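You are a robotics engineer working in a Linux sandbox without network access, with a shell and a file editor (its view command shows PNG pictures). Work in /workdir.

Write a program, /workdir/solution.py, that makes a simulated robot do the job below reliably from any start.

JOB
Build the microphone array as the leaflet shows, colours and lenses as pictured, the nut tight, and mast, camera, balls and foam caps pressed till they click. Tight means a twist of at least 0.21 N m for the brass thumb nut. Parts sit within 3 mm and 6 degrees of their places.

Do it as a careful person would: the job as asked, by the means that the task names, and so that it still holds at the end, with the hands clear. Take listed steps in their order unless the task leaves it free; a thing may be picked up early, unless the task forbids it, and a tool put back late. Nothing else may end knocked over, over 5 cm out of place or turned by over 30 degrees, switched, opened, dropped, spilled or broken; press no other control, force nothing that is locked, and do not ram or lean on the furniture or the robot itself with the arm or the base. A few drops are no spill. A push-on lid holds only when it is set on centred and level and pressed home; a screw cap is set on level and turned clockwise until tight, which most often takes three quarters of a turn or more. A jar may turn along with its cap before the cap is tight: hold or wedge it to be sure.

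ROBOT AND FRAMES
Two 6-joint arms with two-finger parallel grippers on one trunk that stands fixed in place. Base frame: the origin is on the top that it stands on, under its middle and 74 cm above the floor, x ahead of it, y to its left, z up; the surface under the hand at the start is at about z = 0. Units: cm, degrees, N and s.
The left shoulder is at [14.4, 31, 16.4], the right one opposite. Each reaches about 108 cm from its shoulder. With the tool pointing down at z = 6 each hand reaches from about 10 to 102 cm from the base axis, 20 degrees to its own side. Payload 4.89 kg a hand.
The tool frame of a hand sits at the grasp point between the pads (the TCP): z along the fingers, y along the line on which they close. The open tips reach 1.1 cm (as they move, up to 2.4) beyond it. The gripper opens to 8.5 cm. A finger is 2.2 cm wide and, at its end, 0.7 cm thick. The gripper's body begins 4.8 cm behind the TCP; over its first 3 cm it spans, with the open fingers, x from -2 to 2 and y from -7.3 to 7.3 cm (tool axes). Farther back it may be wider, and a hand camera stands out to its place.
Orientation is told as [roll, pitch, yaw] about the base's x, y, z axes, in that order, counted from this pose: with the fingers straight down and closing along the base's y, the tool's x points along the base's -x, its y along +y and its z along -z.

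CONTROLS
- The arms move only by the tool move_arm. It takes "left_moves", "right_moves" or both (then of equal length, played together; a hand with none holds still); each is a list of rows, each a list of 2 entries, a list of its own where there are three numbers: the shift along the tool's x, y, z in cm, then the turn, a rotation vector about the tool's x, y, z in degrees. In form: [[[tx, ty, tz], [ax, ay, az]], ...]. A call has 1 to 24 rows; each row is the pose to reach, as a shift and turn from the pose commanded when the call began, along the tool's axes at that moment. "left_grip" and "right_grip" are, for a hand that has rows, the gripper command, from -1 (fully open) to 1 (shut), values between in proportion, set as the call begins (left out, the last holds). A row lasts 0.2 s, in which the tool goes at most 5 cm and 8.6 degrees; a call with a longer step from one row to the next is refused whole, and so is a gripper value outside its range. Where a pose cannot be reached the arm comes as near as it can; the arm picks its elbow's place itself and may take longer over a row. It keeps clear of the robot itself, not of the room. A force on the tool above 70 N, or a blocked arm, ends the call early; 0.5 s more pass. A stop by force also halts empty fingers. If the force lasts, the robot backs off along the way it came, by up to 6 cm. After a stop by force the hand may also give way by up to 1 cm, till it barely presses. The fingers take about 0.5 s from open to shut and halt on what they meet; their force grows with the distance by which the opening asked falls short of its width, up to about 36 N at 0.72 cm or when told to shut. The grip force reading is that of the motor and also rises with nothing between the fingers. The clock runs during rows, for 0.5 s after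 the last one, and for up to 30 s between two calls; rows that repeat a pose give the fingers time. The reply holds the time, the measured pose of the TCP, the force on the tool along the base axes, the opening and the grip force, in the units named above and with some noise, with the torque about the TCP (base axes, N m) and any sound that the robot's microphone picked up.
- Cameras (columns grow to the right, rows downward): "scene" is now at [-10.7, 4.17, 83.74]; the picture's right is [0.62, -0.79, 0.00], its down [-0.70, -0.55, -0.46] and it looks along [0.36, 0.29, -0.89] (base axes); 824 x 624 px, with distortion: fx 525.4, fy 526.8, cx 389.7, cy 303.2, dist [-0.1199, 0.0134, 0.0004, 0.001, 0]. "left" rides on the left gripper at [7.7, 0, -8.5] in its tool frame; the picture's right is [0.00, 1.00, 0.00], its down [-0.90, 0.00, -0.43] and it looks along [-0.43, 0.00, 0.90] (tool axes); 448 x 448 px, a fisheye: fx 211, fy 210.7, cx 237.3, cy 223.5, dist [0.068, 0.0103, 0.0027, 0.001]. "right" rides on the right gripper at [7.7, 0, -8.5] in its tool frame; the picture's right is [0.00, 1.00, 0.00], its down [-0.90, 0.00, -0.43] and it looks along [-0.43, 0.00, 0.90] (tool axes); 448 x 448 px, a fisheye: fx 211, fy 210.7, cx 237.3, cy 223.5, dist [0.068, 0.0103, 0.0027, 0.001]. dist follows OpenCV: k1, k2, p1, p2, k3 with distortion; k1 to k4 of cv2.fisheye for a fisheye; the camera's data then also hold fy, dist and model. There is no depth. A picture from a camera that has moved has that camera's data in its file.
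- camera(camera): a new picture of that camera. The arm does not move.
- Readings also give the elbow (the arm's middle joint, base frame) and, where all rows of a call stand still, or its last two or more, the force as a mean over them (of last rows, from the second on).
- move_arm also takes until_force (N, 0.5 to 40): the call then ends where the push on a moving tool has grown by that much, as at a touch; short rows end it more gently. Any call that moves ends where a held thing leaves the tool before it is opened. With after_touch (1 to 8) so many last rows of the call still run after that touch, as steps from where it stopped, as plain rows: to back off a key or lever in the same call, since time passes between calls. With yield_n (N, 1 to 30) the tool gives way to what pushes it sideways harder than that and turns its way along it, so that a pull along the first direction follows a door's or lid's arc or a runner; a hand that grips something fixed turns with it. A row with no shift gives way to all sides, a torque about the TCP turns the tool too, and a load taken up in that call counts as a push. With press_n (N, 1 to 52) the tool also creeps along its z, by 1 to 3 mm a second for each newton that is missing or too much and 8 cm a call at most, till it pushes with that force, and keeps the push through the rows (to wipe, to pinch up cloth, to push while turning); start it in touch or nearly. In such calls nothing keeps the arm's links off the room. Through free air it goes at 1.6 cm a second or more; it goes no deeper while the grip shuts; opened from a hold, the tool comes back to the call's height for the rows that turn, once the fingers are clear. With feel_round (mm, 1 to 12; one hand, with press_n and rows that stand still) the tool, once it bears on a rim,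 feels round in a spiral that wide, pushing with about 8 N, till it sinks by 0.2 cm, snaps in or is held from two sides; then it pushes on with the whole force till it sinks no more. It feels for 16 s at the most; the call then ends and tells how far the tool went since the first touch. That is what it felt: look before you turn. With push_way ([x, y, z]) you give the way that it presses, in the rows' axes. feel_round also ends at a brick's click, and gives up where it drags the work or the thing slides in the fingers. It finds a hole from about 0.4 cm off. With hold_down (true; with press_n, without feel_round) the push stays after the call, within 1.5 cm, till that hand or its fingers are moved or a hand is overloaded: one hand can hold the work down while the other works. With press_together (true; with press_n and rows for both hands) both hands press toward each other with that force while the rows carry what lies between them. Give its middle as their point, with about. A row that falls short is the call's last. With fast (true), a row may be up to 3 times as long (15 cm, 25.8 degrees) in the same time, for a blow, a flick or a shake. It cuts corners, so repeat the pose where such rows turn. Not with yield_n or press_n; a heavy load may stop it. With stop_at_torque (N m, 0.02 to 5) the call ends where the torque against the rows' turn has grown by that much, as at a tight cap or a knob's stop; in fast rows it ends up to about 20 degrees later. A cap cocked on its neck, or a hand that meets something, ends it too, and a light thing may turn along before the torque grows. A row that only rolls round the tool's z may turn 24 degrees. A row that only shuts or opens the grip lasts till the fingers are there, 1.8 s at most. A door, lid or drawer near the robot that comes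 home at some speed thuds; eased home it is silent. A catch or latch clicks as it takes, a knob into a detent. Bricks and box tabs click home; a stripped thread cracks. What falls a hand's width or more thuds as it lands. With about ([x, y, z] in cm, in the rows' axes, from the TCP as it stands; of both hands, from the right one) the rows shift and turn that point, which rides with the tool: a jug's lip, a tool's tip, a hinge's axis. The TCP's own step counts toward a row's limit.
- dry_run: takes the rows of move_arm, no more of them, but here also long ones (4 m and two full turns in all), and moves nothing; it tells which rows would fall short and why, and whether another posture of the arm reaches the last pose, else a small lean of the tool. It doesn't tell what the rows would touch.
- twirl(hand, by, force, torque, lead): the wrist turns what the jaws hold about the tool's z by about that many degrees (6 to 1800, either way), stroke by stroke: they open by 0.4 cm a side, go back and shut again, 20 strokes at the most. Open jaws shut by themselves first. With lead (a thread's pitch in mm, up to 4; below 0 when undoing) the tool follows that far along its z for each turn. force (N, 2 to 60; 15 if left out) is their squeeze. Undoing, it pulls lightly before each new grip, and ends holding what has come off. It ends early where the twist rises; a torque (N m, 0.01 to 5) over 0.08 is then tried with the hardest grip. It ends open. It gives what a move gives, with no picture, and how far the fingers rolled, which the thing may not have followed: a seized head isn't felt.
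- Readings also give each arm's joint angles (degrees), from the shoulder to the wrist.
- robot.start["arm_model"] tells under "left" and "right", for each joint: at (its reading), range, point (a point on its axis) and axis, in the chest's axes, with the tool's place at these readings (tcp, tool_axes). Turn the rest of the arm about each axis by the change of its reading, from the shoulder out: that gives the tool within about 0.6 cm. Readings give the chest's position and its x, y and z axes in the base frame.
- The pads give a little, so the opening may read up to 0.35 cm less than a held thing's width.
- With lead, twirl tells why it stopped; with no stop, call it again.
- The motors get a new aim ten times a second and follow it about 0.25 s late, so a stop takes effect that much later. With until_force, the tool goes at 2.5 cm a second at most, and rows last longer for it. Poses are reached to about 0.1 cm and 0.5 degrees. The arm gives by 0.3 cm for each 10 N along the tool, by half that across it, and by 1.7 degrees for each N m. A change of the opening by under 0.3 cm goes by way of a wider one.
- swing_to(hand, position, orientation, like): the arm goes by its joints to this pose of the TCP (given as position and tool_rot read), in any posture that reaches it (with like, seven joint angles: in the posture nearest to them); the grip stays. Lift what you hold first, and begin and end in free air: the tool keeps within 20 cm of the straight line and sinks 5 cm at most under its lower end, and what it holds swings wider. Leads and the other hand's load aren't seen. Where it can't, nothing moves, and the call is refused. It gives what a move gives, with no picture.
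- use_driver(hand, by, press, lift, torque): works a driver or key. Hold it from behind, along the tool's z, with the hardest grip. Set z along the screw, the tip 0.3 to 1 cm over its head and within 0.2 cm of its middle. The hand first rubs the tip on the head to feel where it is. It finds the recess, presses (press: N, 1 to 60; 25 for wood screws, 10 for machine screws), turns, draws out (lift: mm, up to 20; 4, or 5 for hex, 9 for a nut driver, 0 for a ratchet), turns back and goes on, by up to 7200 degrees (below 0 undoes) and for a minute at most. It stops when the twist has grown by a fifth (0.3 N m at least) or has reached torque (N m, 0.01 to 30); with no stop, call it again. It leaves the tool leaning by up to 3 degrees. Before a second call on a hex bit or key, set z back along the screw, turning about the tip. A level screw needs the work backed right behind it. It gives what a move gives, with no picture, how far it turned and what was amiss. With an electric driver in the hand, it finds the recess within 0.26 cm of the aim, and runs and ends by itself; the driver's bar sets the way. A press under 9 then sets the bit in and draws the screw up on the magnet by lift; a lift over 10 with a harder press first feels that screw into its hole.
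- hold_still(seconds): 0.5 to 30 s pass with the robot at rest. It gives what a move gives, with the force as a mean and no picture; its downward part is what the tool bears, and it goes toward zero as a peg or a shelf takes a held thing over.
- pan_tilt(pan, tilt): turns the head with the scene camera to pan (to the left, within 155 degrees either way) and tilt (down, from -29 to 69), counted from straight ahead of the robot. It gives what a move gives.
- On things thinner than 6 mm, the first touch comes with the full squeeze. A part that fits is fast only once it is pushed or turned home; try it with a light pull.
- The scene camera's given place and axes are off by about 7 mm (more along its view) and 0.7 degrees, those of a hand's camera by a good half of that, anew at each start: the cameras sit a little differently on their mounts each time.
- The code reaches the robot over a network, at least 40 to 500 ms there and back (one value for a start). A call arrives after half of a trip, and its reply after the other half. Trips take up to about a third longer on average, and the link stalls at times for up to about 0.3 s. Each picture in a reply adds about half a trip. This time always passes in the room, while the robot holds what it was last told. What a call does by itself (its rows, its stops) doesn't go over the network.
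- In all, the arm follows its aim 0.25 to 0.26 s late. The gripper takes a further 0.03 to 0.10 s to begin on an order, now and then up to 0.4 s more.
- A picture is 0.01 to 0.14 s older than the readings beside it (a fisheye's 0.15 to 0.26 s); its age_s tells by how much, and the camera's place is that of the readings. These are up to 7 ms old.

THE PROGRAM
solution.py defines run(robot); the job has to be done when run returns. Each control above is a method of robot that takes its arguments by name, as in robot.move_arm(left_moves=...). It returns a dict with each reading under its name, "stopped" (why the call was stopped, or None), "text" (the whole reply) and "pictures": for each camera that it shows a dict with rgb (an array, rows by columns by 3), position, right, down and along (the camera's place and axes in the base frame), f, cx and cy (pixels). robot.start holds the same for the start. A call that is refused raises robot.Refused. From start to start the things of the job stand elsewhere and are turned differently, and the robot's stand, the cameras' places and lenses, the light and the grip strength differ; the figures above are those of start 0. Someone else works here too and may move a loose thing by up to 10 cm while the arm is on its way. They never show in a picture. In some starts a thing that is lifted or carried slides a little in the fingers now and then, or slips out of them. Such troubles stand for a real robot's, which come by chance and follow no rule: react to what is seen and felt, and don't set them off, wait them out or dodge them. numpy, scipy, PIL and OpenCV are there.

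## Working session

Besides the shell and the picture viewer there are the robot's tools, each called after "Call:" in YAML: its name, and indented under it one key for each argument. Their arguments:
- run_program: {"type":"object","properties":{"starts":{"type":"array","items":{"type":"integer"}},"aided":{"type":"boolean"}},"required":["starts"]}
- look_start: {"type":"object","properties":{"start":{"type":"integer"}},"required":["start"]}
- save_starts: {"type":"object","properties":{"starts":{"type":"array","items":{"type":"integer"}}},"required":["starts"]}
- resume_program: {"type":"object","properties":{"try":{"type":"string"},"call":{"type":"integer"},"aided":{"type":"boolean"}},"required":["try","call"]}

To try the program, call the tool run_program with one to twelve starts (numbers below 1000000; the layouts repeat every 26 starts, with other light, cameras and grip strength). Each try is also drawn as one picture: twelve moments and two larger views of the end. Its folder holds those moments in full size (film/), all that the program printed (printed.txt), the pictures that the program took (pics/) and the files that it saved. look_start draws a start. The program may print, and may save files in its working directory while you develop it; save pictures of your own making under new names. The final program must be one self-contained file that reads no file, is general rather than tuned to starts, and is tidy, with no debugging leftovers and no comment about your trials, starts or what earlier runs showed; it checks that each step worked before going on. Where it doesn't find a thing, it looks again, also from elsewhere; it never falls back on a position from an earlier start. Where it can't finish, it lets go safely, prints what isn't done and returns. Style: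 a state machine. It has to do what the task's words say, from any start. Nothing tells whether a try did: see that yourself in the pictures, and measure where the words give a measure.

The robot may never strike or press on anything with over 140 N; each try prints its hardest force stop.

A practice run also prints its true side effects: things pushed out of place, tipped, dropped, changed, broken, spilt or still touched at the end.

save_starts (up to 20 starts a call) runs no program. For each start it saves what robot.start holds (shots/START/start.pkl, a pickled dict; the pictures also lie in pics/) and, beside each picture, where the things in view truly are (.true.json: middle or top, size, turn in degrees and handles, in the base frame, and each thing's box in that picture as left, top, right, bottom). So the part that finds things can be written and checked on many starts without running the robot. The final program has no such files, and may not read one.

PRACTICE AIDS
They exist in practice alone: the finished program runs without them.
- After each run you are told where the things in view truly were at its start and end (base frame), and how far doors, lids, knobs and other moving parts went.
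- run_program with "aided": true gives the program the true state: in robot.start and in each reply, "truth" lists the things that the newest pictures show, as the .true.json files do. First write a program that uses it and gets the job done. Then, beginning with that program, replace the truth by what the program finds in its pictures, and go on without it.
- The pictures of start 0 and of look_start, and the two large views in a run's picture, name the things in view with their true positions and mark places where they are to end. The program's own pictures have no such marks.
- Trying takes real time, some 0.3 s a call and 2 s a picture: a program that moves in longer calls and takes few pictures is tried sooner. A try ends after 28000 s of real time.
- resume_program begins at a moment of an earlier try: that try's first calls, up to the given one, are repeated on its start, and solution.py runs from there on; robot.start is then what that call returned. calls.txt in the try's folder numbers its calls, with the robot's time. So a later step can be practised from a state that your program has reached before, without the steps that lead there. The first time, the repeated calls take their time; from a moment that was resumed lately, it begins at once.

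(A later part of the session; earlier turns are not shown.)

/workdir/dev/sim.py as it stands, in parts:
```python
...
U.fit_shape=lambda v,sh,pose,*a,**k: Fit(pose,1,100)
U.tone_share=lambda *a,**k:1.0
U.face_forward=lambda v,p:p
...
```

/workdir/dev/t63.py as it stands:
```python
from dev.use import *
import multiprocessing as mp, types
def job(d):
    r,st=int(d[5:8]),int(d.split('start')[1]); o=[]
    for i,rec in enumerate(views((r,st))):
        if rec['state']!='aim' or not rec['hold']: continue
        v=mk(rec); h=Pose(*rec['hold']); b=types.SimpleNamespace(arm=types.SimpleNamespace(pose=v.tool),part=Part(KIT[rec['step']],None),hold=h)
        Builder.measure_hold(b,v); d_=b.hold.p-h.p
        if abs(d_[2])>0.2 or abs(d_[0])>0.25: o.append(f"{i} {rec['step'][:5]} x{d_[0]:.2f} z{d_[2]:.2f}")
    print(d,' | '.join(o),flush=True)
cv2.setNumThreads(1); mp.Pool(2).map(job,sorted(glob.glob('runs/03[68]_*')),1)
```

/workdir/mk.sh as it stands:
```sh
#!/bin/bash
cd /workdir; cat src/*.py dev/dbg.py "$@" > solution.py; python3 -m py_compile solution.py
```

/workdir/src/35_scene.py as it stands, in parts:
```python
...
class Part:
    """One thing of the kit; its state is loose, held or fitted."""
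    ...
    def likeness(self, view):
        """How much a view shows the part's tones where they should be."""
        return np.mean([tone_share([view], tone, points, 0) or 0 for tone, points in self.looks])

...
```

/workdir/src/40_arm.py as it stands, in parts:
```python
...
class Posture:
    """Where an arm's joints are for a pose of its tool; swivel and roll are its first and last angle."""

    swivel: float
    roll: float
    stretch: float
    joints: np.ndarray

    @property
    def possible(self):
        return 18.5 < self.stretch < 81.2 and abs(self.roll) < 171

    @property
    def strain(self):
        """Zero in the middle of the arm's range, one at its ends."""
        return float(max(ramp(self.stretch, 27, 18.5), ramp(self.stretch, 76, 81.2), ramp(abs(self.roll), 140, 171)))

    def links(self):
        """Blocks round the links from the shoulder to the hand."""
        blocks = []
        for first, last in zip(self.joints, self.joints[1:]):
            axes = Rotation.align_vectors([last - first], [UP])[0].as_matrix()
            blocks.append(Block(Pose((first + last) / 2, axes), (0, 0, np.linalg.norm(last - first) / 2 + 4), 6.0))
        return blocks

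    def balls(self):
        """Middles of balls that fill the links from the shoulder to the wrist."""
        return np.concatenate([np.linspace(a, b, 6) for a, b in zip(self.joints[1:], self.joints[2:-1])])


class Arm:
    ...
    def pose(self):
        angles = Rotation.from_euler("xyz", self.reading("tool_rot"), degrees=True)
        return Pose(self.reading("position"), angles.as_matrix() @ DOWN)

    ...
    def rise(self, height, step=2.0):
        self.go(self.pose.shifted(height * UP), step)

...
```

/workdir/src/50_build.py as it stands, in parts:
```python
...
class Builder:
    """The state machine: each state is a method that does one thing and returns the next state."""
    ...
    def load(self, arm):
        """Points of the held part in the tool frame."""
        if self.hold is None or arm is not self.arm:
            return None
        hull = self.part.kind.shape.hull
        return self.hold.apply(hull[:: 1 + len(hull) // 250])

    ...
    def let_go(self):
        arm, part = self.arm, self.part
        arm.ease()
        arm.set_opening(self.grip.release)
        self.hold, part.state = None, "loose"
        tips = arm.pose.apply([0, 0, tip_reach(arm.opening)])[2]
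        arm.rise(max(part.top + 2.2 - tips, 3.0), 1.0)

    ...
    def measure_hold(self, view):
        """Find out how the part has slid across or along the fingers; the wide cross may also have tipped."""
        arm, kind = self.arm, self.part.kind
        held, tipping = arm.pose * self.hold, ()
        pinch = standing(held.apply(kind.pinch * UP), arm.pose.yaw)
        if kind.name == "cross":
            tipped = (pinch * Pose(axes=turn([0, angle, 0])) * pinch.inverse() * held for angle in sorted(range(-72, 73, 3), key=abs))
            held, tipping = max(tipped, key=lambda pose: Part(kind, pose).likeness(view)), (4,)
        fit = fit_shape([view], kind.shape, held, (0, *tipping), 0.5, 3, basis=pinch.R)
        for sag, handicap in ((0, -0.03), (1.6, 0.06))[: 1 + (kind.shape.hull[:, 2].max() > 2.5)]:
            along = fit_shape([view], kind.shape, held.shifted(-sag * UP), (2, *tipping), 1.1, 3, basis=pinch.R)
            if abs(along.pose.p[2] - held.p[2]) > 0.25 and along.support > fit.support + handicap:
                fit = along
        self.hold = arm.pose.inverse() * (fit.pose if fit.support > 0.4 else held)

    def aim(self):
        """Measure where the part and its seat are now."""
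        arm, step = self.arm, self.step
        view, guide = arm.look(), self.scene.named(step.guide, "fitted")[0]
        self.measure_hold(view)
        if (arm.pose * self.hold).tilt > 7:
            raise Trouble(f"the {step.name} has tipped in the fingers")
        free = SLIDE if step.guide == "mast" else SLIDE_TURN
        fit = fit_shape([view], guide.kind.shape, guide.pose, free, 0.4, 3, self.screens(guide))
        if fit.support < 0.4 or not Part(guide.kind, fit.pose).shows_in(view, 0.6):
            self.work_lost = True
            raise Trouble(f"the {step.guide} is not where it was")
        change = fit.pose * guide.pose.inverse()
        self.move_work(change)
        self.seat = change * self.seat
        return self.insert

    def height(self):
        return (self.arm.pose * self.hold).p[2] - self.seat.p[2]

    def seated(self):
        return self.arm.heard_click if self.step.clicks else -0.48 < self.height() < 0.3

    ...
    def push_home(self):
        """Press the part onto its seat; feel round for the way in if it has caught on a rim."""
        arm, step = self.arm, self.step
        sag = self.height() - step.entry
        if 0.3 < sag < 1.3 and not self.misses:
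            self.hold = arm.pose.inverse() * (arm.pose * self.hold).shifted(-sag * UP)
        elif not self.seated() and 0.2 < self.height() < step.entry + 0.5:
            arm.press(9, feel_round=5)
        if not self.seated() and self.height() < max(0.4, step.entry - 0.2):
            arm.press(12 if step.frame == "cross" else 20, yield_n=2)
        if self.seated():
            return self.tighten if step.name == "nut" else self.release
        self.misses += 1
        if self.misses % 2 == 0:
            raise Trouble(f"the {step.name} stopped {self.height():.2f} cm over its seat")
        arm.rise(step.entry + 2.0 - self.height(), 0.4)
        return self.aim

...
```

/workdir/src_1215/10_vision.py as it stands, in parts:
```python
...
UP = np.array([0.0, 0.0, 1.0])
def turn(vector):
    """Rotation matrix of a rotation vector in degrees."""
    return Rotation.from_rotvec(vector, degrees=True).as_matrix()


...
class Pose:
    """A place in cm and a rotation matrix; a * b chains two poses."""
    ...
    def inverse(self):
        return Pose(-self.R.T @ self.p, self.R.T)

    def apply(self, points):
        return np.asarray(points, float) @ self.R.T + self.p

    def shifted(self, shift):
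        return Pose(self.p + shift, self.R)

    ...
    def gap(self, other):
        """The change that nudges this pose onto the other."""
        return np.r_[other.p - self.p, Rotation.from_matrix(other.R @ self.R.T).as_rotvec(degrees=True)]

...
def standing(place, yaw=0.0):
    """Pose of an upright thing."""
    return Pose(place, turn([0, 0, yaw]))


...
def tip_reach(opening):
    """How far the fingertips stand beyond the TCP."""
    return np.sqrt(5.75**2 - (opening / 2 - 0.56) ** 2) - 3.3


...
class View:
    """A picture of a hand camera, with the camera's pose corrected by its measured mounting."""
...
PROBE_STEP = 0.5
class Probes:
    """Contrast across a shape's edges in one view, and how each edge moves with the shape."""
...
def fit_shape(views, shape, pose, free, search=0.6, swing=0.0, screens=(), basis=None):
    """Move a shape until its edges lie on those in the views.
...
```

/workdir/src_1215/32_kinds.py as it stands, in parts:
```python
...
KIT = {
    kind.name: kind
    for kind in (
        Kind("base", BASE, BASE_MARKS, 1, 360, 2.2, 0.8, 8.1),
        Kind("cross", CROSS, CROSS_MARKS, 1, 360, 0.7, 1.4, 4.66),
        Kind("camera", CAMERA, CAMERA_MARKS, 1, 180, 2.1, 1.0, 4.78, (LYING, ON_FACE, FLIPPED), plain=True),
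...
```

```bash
cd /workdir && cat > dev/t65.py <<'E'
from dev.use import *
import multiprocessing as mp
D=pickle.load(open('dev/held.pkl','rb'))
XS=np.arange(-0.6,0.61,0.1); ZS=np.arange(-1.0,2.61,0.1)
def job(o):
    r=o['rec']; v=mk(r) if np.ndim(r['pic']['rgb'])<3 else View(r['pic'],r['mount'],Pose(*r['tool']),r['opening'])
    k=KIT[o['name']]; held=v.tool*Pose(*o['hold']); ax=v.tool.R[:,0]; S=np.zeros((3,len(ZS),len(XS)))
    for i,z in enumerate(ZS):
        P=held.shifted(-z*UP); pr=Probes(v,k.shape,P,14)
        col=np.clip(np.rint((np.outer(XS,pr.rates[:,:3]@ax)+14)/PROBE_STEP),0,pr.contrast.shape[1]-1).astype(int); rows=np.arange(len(pr.points))
        for j,sc in enumerate((0.4,1.2)):
            c=np.tanh(pr.contrast/sc); c=ndimage.gaussian_filter1d(c,1.0,axis=1)-ndimage.gaussian_filter1d(c,5.0,axis=1)
            S[j,i]=c[rows,col].mean(1)
        S[2,i]=[Part(k,P.shifted(x*ax)).likeness(v) for x in XS]
    return S
if __name__=='__main__':
    cv2.setNumThreads(1); pickle.dump(mp.Pool(2).map(job,D,4),open('dev/held_s.pkl','wb'))
E
cat > dev/t66.py <<'E'
from dev.t65 import *
S=pickle.load(open('dev/held_s.pkl','rb'))
for j,pz,px in ((0,0.1,0.5),(1,0.1,0.5),(0,0.15,1.0),(1,0.15,1.0),(1,0.1,2.0)):
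    bad=[]; X={}
    for o,s in zip(D,S):
        m=s[j]*(1-pz*np.sqrt(np.abs(ZS))[:,None]-px*XS**2); a,b=np.unravel_index(m.argmax(),m.shape)
        X.setdefault(o['name'].split()[-1][:4],[]).append((XS[b],ZS[a]-o['dz']))
        if abs(ZS[a]-o['dz'])>0.55: bad.append(f"{o['id']} {o['name'][:4]} {o['dz']:.1f}>{ZS[a]:.1f},{XS[b]:.1f}")
    print(j,pz,px,len(bad),bad[:14]); print('   ',{k:(np.median(v,0).round(2).tolist(),np.std(v,0).round(2).tolist()) for k,v in X.items()})
E
export OMP_NUM_THREADS=1; python3 -m dev.t65; python3 -m dev.t66
```

```text
0 0.1 0.5 8 ['32/3/31 came -0.0>-0.6,0.5', '33/30/91 blue -0.0>-0.7,0.4', '33/42/71 moun -0.2>0.4,-0.4', '33/42/87 blue -0.0>-0.7,0.5', '33/43/79 yell 0.0>0.6,-0.2', '36/47/87 gree -0.0>-0.7,0.4', '36/59/98 gree 0.0>-0.6,0.2', '38/34/85 moun 0.2>-0.4,-0.1']
    {'came': ([0.1, -0.08], [0.13, 0.14]), 'ball': ([-0.0, 0.0], [0.12, 0.14]), 'mast': ([-0.0, 0.01], [0.1, 0.09]), 'cros': ([0.1, -0.0], [0.12, 0.05]), 'nut': ([-0.0, 0.12], [0.08, 0.15]), 'moun': ([-0.1, 0.1], [0.11, 0.15]), 'micr': ([-0.0, 0.1], [0.18, 0.28]), 'cap': ([-0.0, 0.05], [0.11, 0.12])}
1 0.1 0.5 22 ['32/12/82 red  0.0>-0.6,0.3', '32/12/90 gree -0.0>-0.8,0.5', '32/3/31 came -0.0>-0.9,0.1', '32/5/31 came 0.0>-0.6,0.6', '33/30/91 blue -0.0>-0.7,0.4', '33/42/35 ball 0.0>0.6,-0.4', '33/42/39 ball 0.0>0.6,-0.2', '33/42/87 blue -0.0>-0.7,0.5', '33/43/79 yell 0.0>0.6,-0.2', '33/45/90 blue -0.0>-0.6,0.3', '36/34/43 ball -0.0>0.6,-0.3', '36/42/79 red  0.0>-0.6,0.3', '36/47/87 gree -0.0>-0.7,0.4', '36/58/87 blue -0.0>0.6,-0.3']
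    {'came': ([0.1, -0.11], [0.12, 0.2]), 'ball': ([-0.1, 0.13], [0.17, 0.24]), 'mast': ([0.1, 0.01], [0.14, 0.36]), 'cros': ([0.1, -0.0], [0.12, 0.07]), 'nut': ([-0.1, 0.11], [0.07, 0.14]), 'moun': ([-0.0, 0.11], [0.11, 0.14]), 'micr': ([-0.1, 0.21], [0.22, 0.36]), 'cap': ([-0.0, -0.0], [0.16, 0.14])}
0 0.15 1.0 3 ['32/3/31 came -0.0>-0.9,0.1', '36/59/98 gree 0.0>-0.6,0.2', '38/34/85 moun 0.2>-0.4,-0.1']
    {'came': ([0.1, -0.0], [0.09, 0.18]), 'ball': ([-0.0, -0.0], [0.1, 0.11]), 'mast': ([-0.0, 0.01], [0.09, 0.08]), 'cros': ([0.1, -0.0], [0.12, 0.05]), 'nut': ([-0.0, 0.11], [0.06, 0.13]), 'moun': ([-0.0, 0.08], [0.09, 0.12]), 'micr': ([-0.0, 0.03], [0.12, 0.2]), 'cap': ([-0.0, 0.05], [0.1, 0.11])}
1 0.15 1.0 11 ['32/12/90 gree -0.0>-0.6,0.4', '32/3/31 came -0.0>-0.9,0.1', '33/30/91 blue -0.0>-0.7,0.4', '33/42/87 blue -0.0>-0.7,0.5', '33/43/79 yell 0.0>0.6,-0.2', '33/45/90 blue -0.0>-0.6,0.3', '36/47/87 gree -0.0>-0.7,0.4', '36/59/35 ball -0.0>0.6,-0.4', '36/59/98 gree 0.0>-0.7,0.3', '36/70/39 ball 0.0>0.6,-0.2', '38/34/85 moun 0.2>-0.4,-0.1']
    {'came': ([0.1, -0.11], [0.08, 0.19]), 'ball': ([-0.0, 0.02], [0.14, 0.2]), 'mast': ([0.1, 0.0], [0.11, 0.09]), 'cros': ([0.1, -0.0], [0.12, 0.06]), 'nut': ([-0.1, 0.1], [0.08, 0.14]), 'moun': ([-0.0, 0.09], [0.09, 0.12]), 'micr': ([-0.1, 0.18], [0.19, 0.32]), 'cap': ([-0.0, 0.02], [0.14, 0.13])}
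1 0.1 2.0 6 ['32/3/31 came -0.0>-0.9,0.1', '32/5/31 came 0.0>-0.6,-0.0', '33/45/90 blue -0.0>-0.6,0.3', '36/61/47 mast 0.0>1.9,0.1', '38/34/85 moun 0.2>-0.4,-0.1', '38/59/77 moun -0.1>-0.7,0.1']
    {'came': ([0.1, -0.09], [0.06, 0.2]), 'ball': ([-0.0, 0.07], [0.12, 0.17]), 'mast': ([-0.0, 0.01], [0.09, 0.34]), 'cros': ([0.1, -0.01], [0.11, 0.06]), 'nut': ([-0.1, 0.11], [0.07, 0.14]), 'moun': ([-0.0, 0.1], [0.07, 0.15]), 'micr': ([-0.1, 0.19], [0.15, 0.27]), 'cap': ([-0.0, 0.01], [0.1, 0.1])}
```

```bash
cd /workdir && sed -i 's/enumerate((0.4,1.2))/enumerate((0.4,0.2))/' dev/t65.py; cat > dev/t66.py <<'E'
from dev.t65 import *
S=pickle.load(open('dev/held_s.pkl','rb'))
for j,pz,px in ((0,0.15,1.0),(1,0.15,1.0),(0,0.2,1.2),(1,0.2,1.2)):
    bad=[]; X={}; tr=[]
    for o,s in zip(D,S):
        m=s[j]*(1-pz*np.sqrt(np.abs(ZS)*np.where(ZS<0,2,1))[:,None]-px*XS**2); a,b=np.unravel_index(m.argmax(),m.shape)
        X.setdefault(o['name'].split()[-1][:4],[]).append((XS[b],ZS[a]-o['dz']))
        t=f"{o['id']} {o['name'][:4]} {o['dz']:.1f}>{ZS[a]:.1f},{XS[b]:.1f}"
        if abs(ZS[a]-o['dz'])>0.45: bad.append(t)
        elif o['dz']>0.3: tr.append(t.split()[-1])
    print(j,pz,px,len(bad),bad[:14],tr); print('   ',{k:np.sqrt(np.mean(np.square(v),0)).round(2).tolist() for k,v in X.items()})
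E
export OMP_NUM_THREADS=1; python3 -m dev.t65; python3 -m dev.t66
```

```text
0 0.15 1.0 6 ['32/15/98 yell 0.0>-0.5,0.3', '32/3/31 came -0.0>-0.9,0.1', '33/30/83 yell -0.0>0.5,-0.0', '36/59/98 gree 0.0>-0.6,0.2', '36/62/79 yell -0.0>-0.5,-0.1', '38/34/85 moun 0.2>-0.4,-0.1'] ['0.8>0.7,0.1', '0.4>0.2,-0.0', '0.7>0.6,0.1', '0.9>1.1,0.2', '0.3>0.4,-0.0', '0.7>0.7,0.1', '0.4>0.4,0.1', '0.7>0.9,-0.0', '1.5>1.7,0.1', '1.5>1.6,0.1', '2.0>2.0,-0.0', '2.0>2.0,-0.0', '1.6>1.6,-0.0', '1.6>1.7,-0.0']
    {'came': [0.1, 0.18], 'ball': [0.11, 0.11], 'mast': [0.09, 0.1], 'cros': [0.14, 0.05], 'nut': [0.08, 0.16], 'moun': [0.11, 0.15], 'micr': [0.12, 0.22], 'cap': [0.1, 0.12]}
1 0.15 1.0 11 ['32/15/98 yell 0.0>-0.5,0.3', '32/2/103 cap -0.0>0.7,-0.1', '32/3/31 came -0.0>-0.9,0.1', '32/5/82 yell 0.0>0.5,-0.0', '33/30/43 ball 0.0>-1.0,-0.0', '33/30/83 yell -0.0>0.5,-0.0', '36/47/47 ball -0.0>-0.8,0.1', '36/58/35 ball 0.0>-0.6,0.2', '36/59/98 gree 0.0>-0.6,0.2', '38/11/75 moun -0.3>0.2,-0.0', '38/34/85 moun 0.2>-0.4,-0.1'] ['0.8>0.6,0.2', '0.4>0.2,-0.0', '0.7>0.7,0.1', '0.9>1.1,0.2', '0.3>0.4,-0.0', '0.7>0.7,0.1', '0.4>0.4,0.1', '0.7>0.9,-0.0', '1.5>1.7,0.1', '1.5>1.8,-0.0', '2.0>2.0,-0.0', '2.0>2.0,-0.0', '1.6>1.5,0.1', '1.6>1.7,-0.0']
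    {'came': [0.09, 0.19], 'ball': [0.1, 0.18], 'mast': [0.09, 0.11], 'cros': [0.14, 0.05], 'nut': [0.08, 0.09], 'moun': [0.1, 0.16], 'micr': [0.1, 0.15], 'cap': [0.09, 0.15]}
0 0.2 1.2 5 ['32/3/31 came -0.0>-0.9,0.1', '33/30/83 yell -0.0>0.5,-0.0', '36/59/98 gree 0.0>-0.6,0.2', '36/62/79 yell -0.0>-0.5,-0.1', '38/34/85 moun 0.2>-0.4,-0.1'] ['0.8>0.7,0.1', '0.4>0.2,-0.0', '0.7>0.6,0.1', '0.9>1.1,0.2', '0.3>0.4,-0.0', '0.7>0.7,0.1', '0.4>0.4,0.1', '0.7>0.9,-0.0', '1.5>1.7,0.1', '1.5>1.6,0.1', '2.0>2.0,-0.0', '2.0>2.0,-0.0', '1.6>1.6,-0.0', '1.6>1.7,-0.0']
    {'came': [0.09, 0.18], 'ball': [0.11, 0.09], 'mast': [0.09, 0.09], 'cros': [0.14, 0.05], 'nut': [0.09, 0.12], 'moun': [0.11, 0.14], 'micr': [0.1, 0.18], 'cap': [0.1, 0.11]}
1 0.2 1.2 6 ['32/3/31 came -0.0>-0.9,0.1', '33/30/43 ball 0.0>-1.0,-0.0', '36/47/47 ball -0.0>-0.6,-0.0', '36/59/98 gree 0.0>-0.6,0.2', '38/11/75 moun -0.3>0.2,-0.0', '38/34/85 moun 0.2>-0.4,-0.1'] ['0.8>0.6,0.2', '0.4>0.2,-0.0', '0.7>0.6,0.1', '0.9>1.1,0.2', '0.3>0.4,-0.0', '0.7>0.7,0.1', '0.4>0.4,0.1', '0.7>0.9,-0.0', '1.5>1.7,0.1', '1.5>1.8,-0.0', '2.0>2.0,-0.0', '2.0>2.0,-0.0', '1.6>1.5,0.1', '1.6>1.7,-0.0']
    {'came': [0.09, 0.19], 'ball': [0.08, 0.15], 'mast': [0.09, 0.11], 'cros': [0.14, 0.04], 'nut': [0.08, 0.09], 'moun': [0.11, 0.15], 'micr': [0.09, 0.11], 'cap': [0.09, 0.13]}
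```

```bash
cd /workdir && cat >> src/10_vision.py <<'E'
def find_slide(view, shape, pose, across, most_sag):
    """The pose of a held shape that may have slid down or, less likely, up or in the direction across."""
    sags, shifts, span = np.arange(-12, 10 * most_sag) / 10, np.arange(-12, 13) / 20, 14
    scores = np.zeros((len(sags), len(shifts)))
    for row, sag in zip(scores, sags):
        probes = Probes(view, shape, pose.shifted(-sag * UP), span)
        if len(probes.points) > 7:
            sharp, blurred = (ndimage.gaussian_filter1d(np.tanh(probes.contrast / 0.3), width, axis=1) for width in (1, 5))
            columns = np.rint((np.outer(shifts, probes.rates[:, :3] @ across) + span) / PROBE_STEP).astype(int)
            row += (sharp - blurred)[np.arange(len(sharp)), np.clip(columns, 0, sharp.shape[1] - 1)].mean(1)
            row *= 1 - 0.2 * np.sqrt(max(sag, -2 * sag)) - 1.2 * shifts**2
    down, aside = np.unravel_index(scores.argmax(), scores.shape)
    return pose.shifted(shifts[aside] * across - sags[down] * UP) if scores.max() > 0 else pose


E
cat > /tmp/e.py <<'E'
from dev.ed import sub
import re
s=open('/workdir/src/50_build.py').read()
a=s.index('        held, tipping = arm.pose * self.hold, ()'); b=s.index('    def aim(self):')
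sub('50_build.py',s[a:b],'''        held = arm.pose * self.hold
        pinch = standing(held.apply(kind.pinch * UP), arm.pose.yaw)
        if kind.name == "cross":
            tips = (pinch * Pose(axes=turn([0, angle, 0])) * pinch.inverse() for angle in sorted(range(-72, 73, 3), key=abs))
            held = max((tip * held for tip in tips), key=lambda pose: Part(kind, pose).likeness(view))
            fits = [fit_shape([view], kind.shape, held, (way, 4), 0.8, 3, basis=pinch.R) for way in (0, 2)]
            held = max(fits, key=lambda fit: fit.support).pose
            held = fit_shape([view], kind.shape, held, (0, 2, 4), 0, basis=pinch.R).pose
        else:
            held = find_slide(view, kind.shape, held, pinch.R[:, 0], np.clip(Part(kind, held).top - arm.tips[2], 0.5, 2.6))
        self.hold = arm.pose.inverse() * held

''')
sub('40_arm.py','''    @property
    def force(self):''','''    @property
    def tips(self):
        return self.pose.apply([0, 0, tip_reach(self.opening)])

    @property
    def force(self):''')
sub('50_build.py','''        tips = arm.pose.apply([0, 0, tip_reach(arm.opening)])[2]
        arm.rise(max(part.top + 2.2 - tips, 3.0), 1.0)''','''        arm.rise(max(part.top + 2.2 - arm.tips[2], 3.0), 1.0)''')
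sub('50_build.py','0.3 < sag < 1.3','0.3 < sag < 2.0')
E
PYTHONPATH=$PYTHONPATH:/workdir python3 /tmp/e.py; tail -22 src/10_vision.py | head -8; sed -i 's/SimpleNamespace(pose=v.tool)/SimpleNamespace(pose=v.tool,tips=v.tool.apply([0,0,tip_reach(v.opening)]))/; s/if abs(d_\[2\])>0.2 or/if rec["step"]=="cross" or abs(d_[2])>0.25 or/' dev/t63.py; OMP_NUM_THREADS=1 python3 -m dev.t63
```

```text
            weight = np.tanh(strength / 0.6) ** 2 / (1 + (miss / scatter) ** 2) ** 2
            change = np.linalg.solve((rates.T * weight) @ rates + stiffness, (rates.T * weight) @ offsets)
        pose = pose.nudged(ways @ change)
        support = float(np.mean((strength > 0.15) & (np.abs(miss) < 1.0)))
    return Fit(pose, support, count)


def find_slide(view, shape, pose, across, most_sag):
runs/036_start42 55 cross x-0.09 z0.05
runs/036_start34 56 mast x0.15 z1.20 | 64 cross x0.14 z0.15 | 92 yello x0.00 z0.40
runs/036_start46 39 ball x-0.05 z-0.30 | 51 cross x-0.05 z-0.07
runs/036_start47 47 ball x0.25 z-0.30 | 55 cross x0.17 z-0.01
runs/036_start58 47 mast x0.04 z0.31 | 51 cross x0.20 z0.08 | 95 cap x0.05 z0.30
runs/036_start59 40 ball x0.20 z-0.30 | 57 mast x0.10 z0.30 | 64 cross x-0.03 z0.02 | 68 nut x0.00 z0.30 | 94 yello x-0.01 z-1.20 | 98 green x0.20 z-0.60 | 102 blue  x-0.15 z0.30
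runs/036_start61 51 cross x0.17 z0.17 | 79 yello x0.05 z0.30
runs/036_start62 51 cross x-0.07 z0.05 | 79 yello x-0.10 z-0.50 | 87 blue  x0.10 z0.30
runs/036_start66 
runs/038_start11 54 cross x-0.09 z0.04
runs/038_start33 
runs/036_start70 51 cross x0.22 z0.02
runs/038_start42 
runs/038_start58 
runs/038_start34 39 ball x0.30 z0.40 | 40 ball x-0.04 z-0.90 | 59 cross x0.26 z0.04 | 85 mount x-0.10 z-0.40
runs/038_start59 31 camer x0.15 z0.30 | 32 camer x0.05 z-0.50 | 55 cross x-0.01 z-0.05 | 77 mount x-0.35 z0.00
runs/038_start62 
runs/038_start61 89 cross x-0.01 z0.31 | 90 cross x0.01 z0.34
runs/038_start66 40 camer x0.05 z0.80
runs/038_start70 54 camer x0.25 z0.50 | 58 camer x-0.15 z-1.10 | 59 camer x0.21 z-0.60 | 67 camer x0.25 z-0.40
```

```bash
cd /workdir && cat > /tmp/e.py <<'E'
from dev.ed import sub
sub('10_vision.py','''def find_slide(view, shape, pose, across, most_sag):
    """The pose of a held shape that may have slid down or, less likely, up or in the direction across."""
    sags, shifts, span = np.arange(-12, 10 * most_sag) / 10, np.arange(-12, 13) / 20, 14
''','''def find_slide(view, shape, pose, sags, across):
    """The pose of a held shape that may have sagged by one of some heights and, less likely, slid the way across."""
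    shifts, span = np.linspace(-0.6, 0.6, 25), 14
''')
sub('50_build.py','''            held = find_slide(view, kind.shape, held, pinch.R[:, 0], np.clip(Part(kind, held).top - arm.tips[2], 0.5, 2.6))
''','''            sags = np.arange(-1.2 if self.misses % 2 else -0.2, np.clip(Part(kind, held).top - arm.tips[2], 0.5, 2.6), 0.1)
            held = find_slide(view, kind.shape, held, sags, pinch.R[:, 0])
''')
sub('50_build.py','-0.48 < self.height()','-0.58 < self.height()')
E
PYTHONPATH=$PYTHONPATH:/workdir python3 /tmp/e.py; cat > dev/t67.py <<'E'
from dev.tidy import *
import types
for r,ns in (('105',[378,387,395,409]),('116',[359,366])):
    t=TV('039_start'+r); k=KIT['cross']; v=t(ns[0],k.width)
    P=max((standing([*v.tool.p[:2],1.5*(r=='105')],v.tool.yaw+y) for y in (0,90,180,270)),key=lambda p:Part(k,p).likeness(v)); P=fit_shape([v],k.shape,P,(0,),0.25,basis=standing((0,0,0),v.tool.yaw).R).pose; h=v.tool.inverse()*P
    for n in ns:
        v=t(n,k.width); b=types.SimpleNamespace(arm=types.SimpleNamespace(pose=v.tool),part=Part(k,None),hold=h); Builder.measure_hold(b,v); print(r,n,h.gap(b.hold))
t=TV('039_start105');print([(n,t(n).tool.p.round()) for n in t.n if 405<n<450])
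E
OMP_NUM_THREADS=1 python3 -m dev.t67; grep -h -A8 "^aim \[cross" runs/036_*/log.txt | grep "fit CROSS" | cut -c1-100; grep -h -A6 "^insert \[cross" runs/036_*/log.txt | grep -c feel_round
```

```text
105 378 [ -0.44  -0.    -0.2   -0.   -11.74   0.02]
105 387 [ 0.02 -0.    0.35 -0.    0.33  0.  ]
105 395 [ 0.02  0.    0.33  0.    0.13 -0.  ]
105 409 [ 0.02  0.    0.26 -0.   -0.52  0.  ]
116 359 [-0.01 -0.    0.04 -0.    0.31  0.  ]
116 366 [-0.05  0.    0.05 -0.   -0.5   0.  ]
[(409, array([47., -5., 15.])), (420, array([47., -5., 14.])), (427, array([47., -5., 14.])), (435, array([28., 72.,  6.])), (442, array([28., 72.,  3.])), (448, array([47., -6., 17.]))]
      fit CROSS (0, 4) sup 0.54 n339 change [-0.15 -0.    0.   -0.    0.86  0.  ]
      fit CROSS (0, 4) sup 0.70 n344 change [ 0.   -0.04  0.    3.23  0.01 -0.  ]
      fit CROSS (0, 4) sup 0.89 n345 change [ 0.02 -0.    0.    0.02  3.38 -0.  ]
      fit CROSS (0, 4) sup 0.86 n340 change [-0.    0.17  0.   -0.   -0.   -0.  ]
      fit CROSS (0, 4) sup 0.83 n352 change [-0.21  0.    0.   -0.   -0.4  -0.  ]
      fit CROSS (0, 4) sup 0.79 n339 change [-0.    0.    0.    0.01  2.36 -0.  ]
      fit CROSS (0, 4) sup 0.56 n348 change [ 0.    0.21  0.   -2.23  0.02 -0.  ]
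      fit CROSS (0, 4) sup 0.75 n343 change [-0.03 -0.    0.   -0.01  5.15  0.  ]
      fit CROSS (0, 4) sup 0.48 n349 change [-0.22  0.    0.   -0.01 -2.9  -0.  ]
6
```

```bash
cd /workdir && cat > /tmp/e.py <<'E'
from dev.ed import sub
sub('50_build.py','''            held = max((tip * held for tip in tips), key=lambda pose: Part(kind, pose).likeness(view))
            fits = [fit_shape([view], kind.shape, held, (way, 4), 0.8, 3, basis=pinch.R) for way in (0, 2)]
''','''            tipped = max((tip * held for tip in tips), key=lambda pose: Part(kind, pose).likeness(view))
            guesses = itertools.product((held, tipped), ((0, 4), (2, 4)))
            fits = [fit_shape([view], kind.shape, pose, free, 0.8, 3, basis=pinch.R) for pose, free in guesses]
''')
E
PYTHONPATH=$PYTHONPATH:/workdir python3 /tmp/e.py; sed -i 's/^U.tone_share=/U.find_slide=lambda v,sh,pose,*a: pose\nU.tone_share=/' dev/sim.py; export OMP_NUM_THREADS=1; python3 -m dev.t67 | head -3; python3 -m dev.sim 12 3 | cut -c1-200; ./mk.sh
```

```text
105 378 [-0.03  0.    0.07  0.    0.02 -0.  ]
105 387 [ 0.02 -0.    0.35 -0.    0.31  0.  ]
105 395 [ 0.02  0.    0.35  0.    0.38 -0.  ]
3 54s 400 calls 2462 rows [52. -2.] edge -34 crossL l0 c1.5 RELAY | set [17. 74.] 
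12 57s 443 calls 2376 rows [46. -2.] edge -34 crossL l10 c2.0 | nutL l20 c3.1 RELAY | set [26. 75.] 
```

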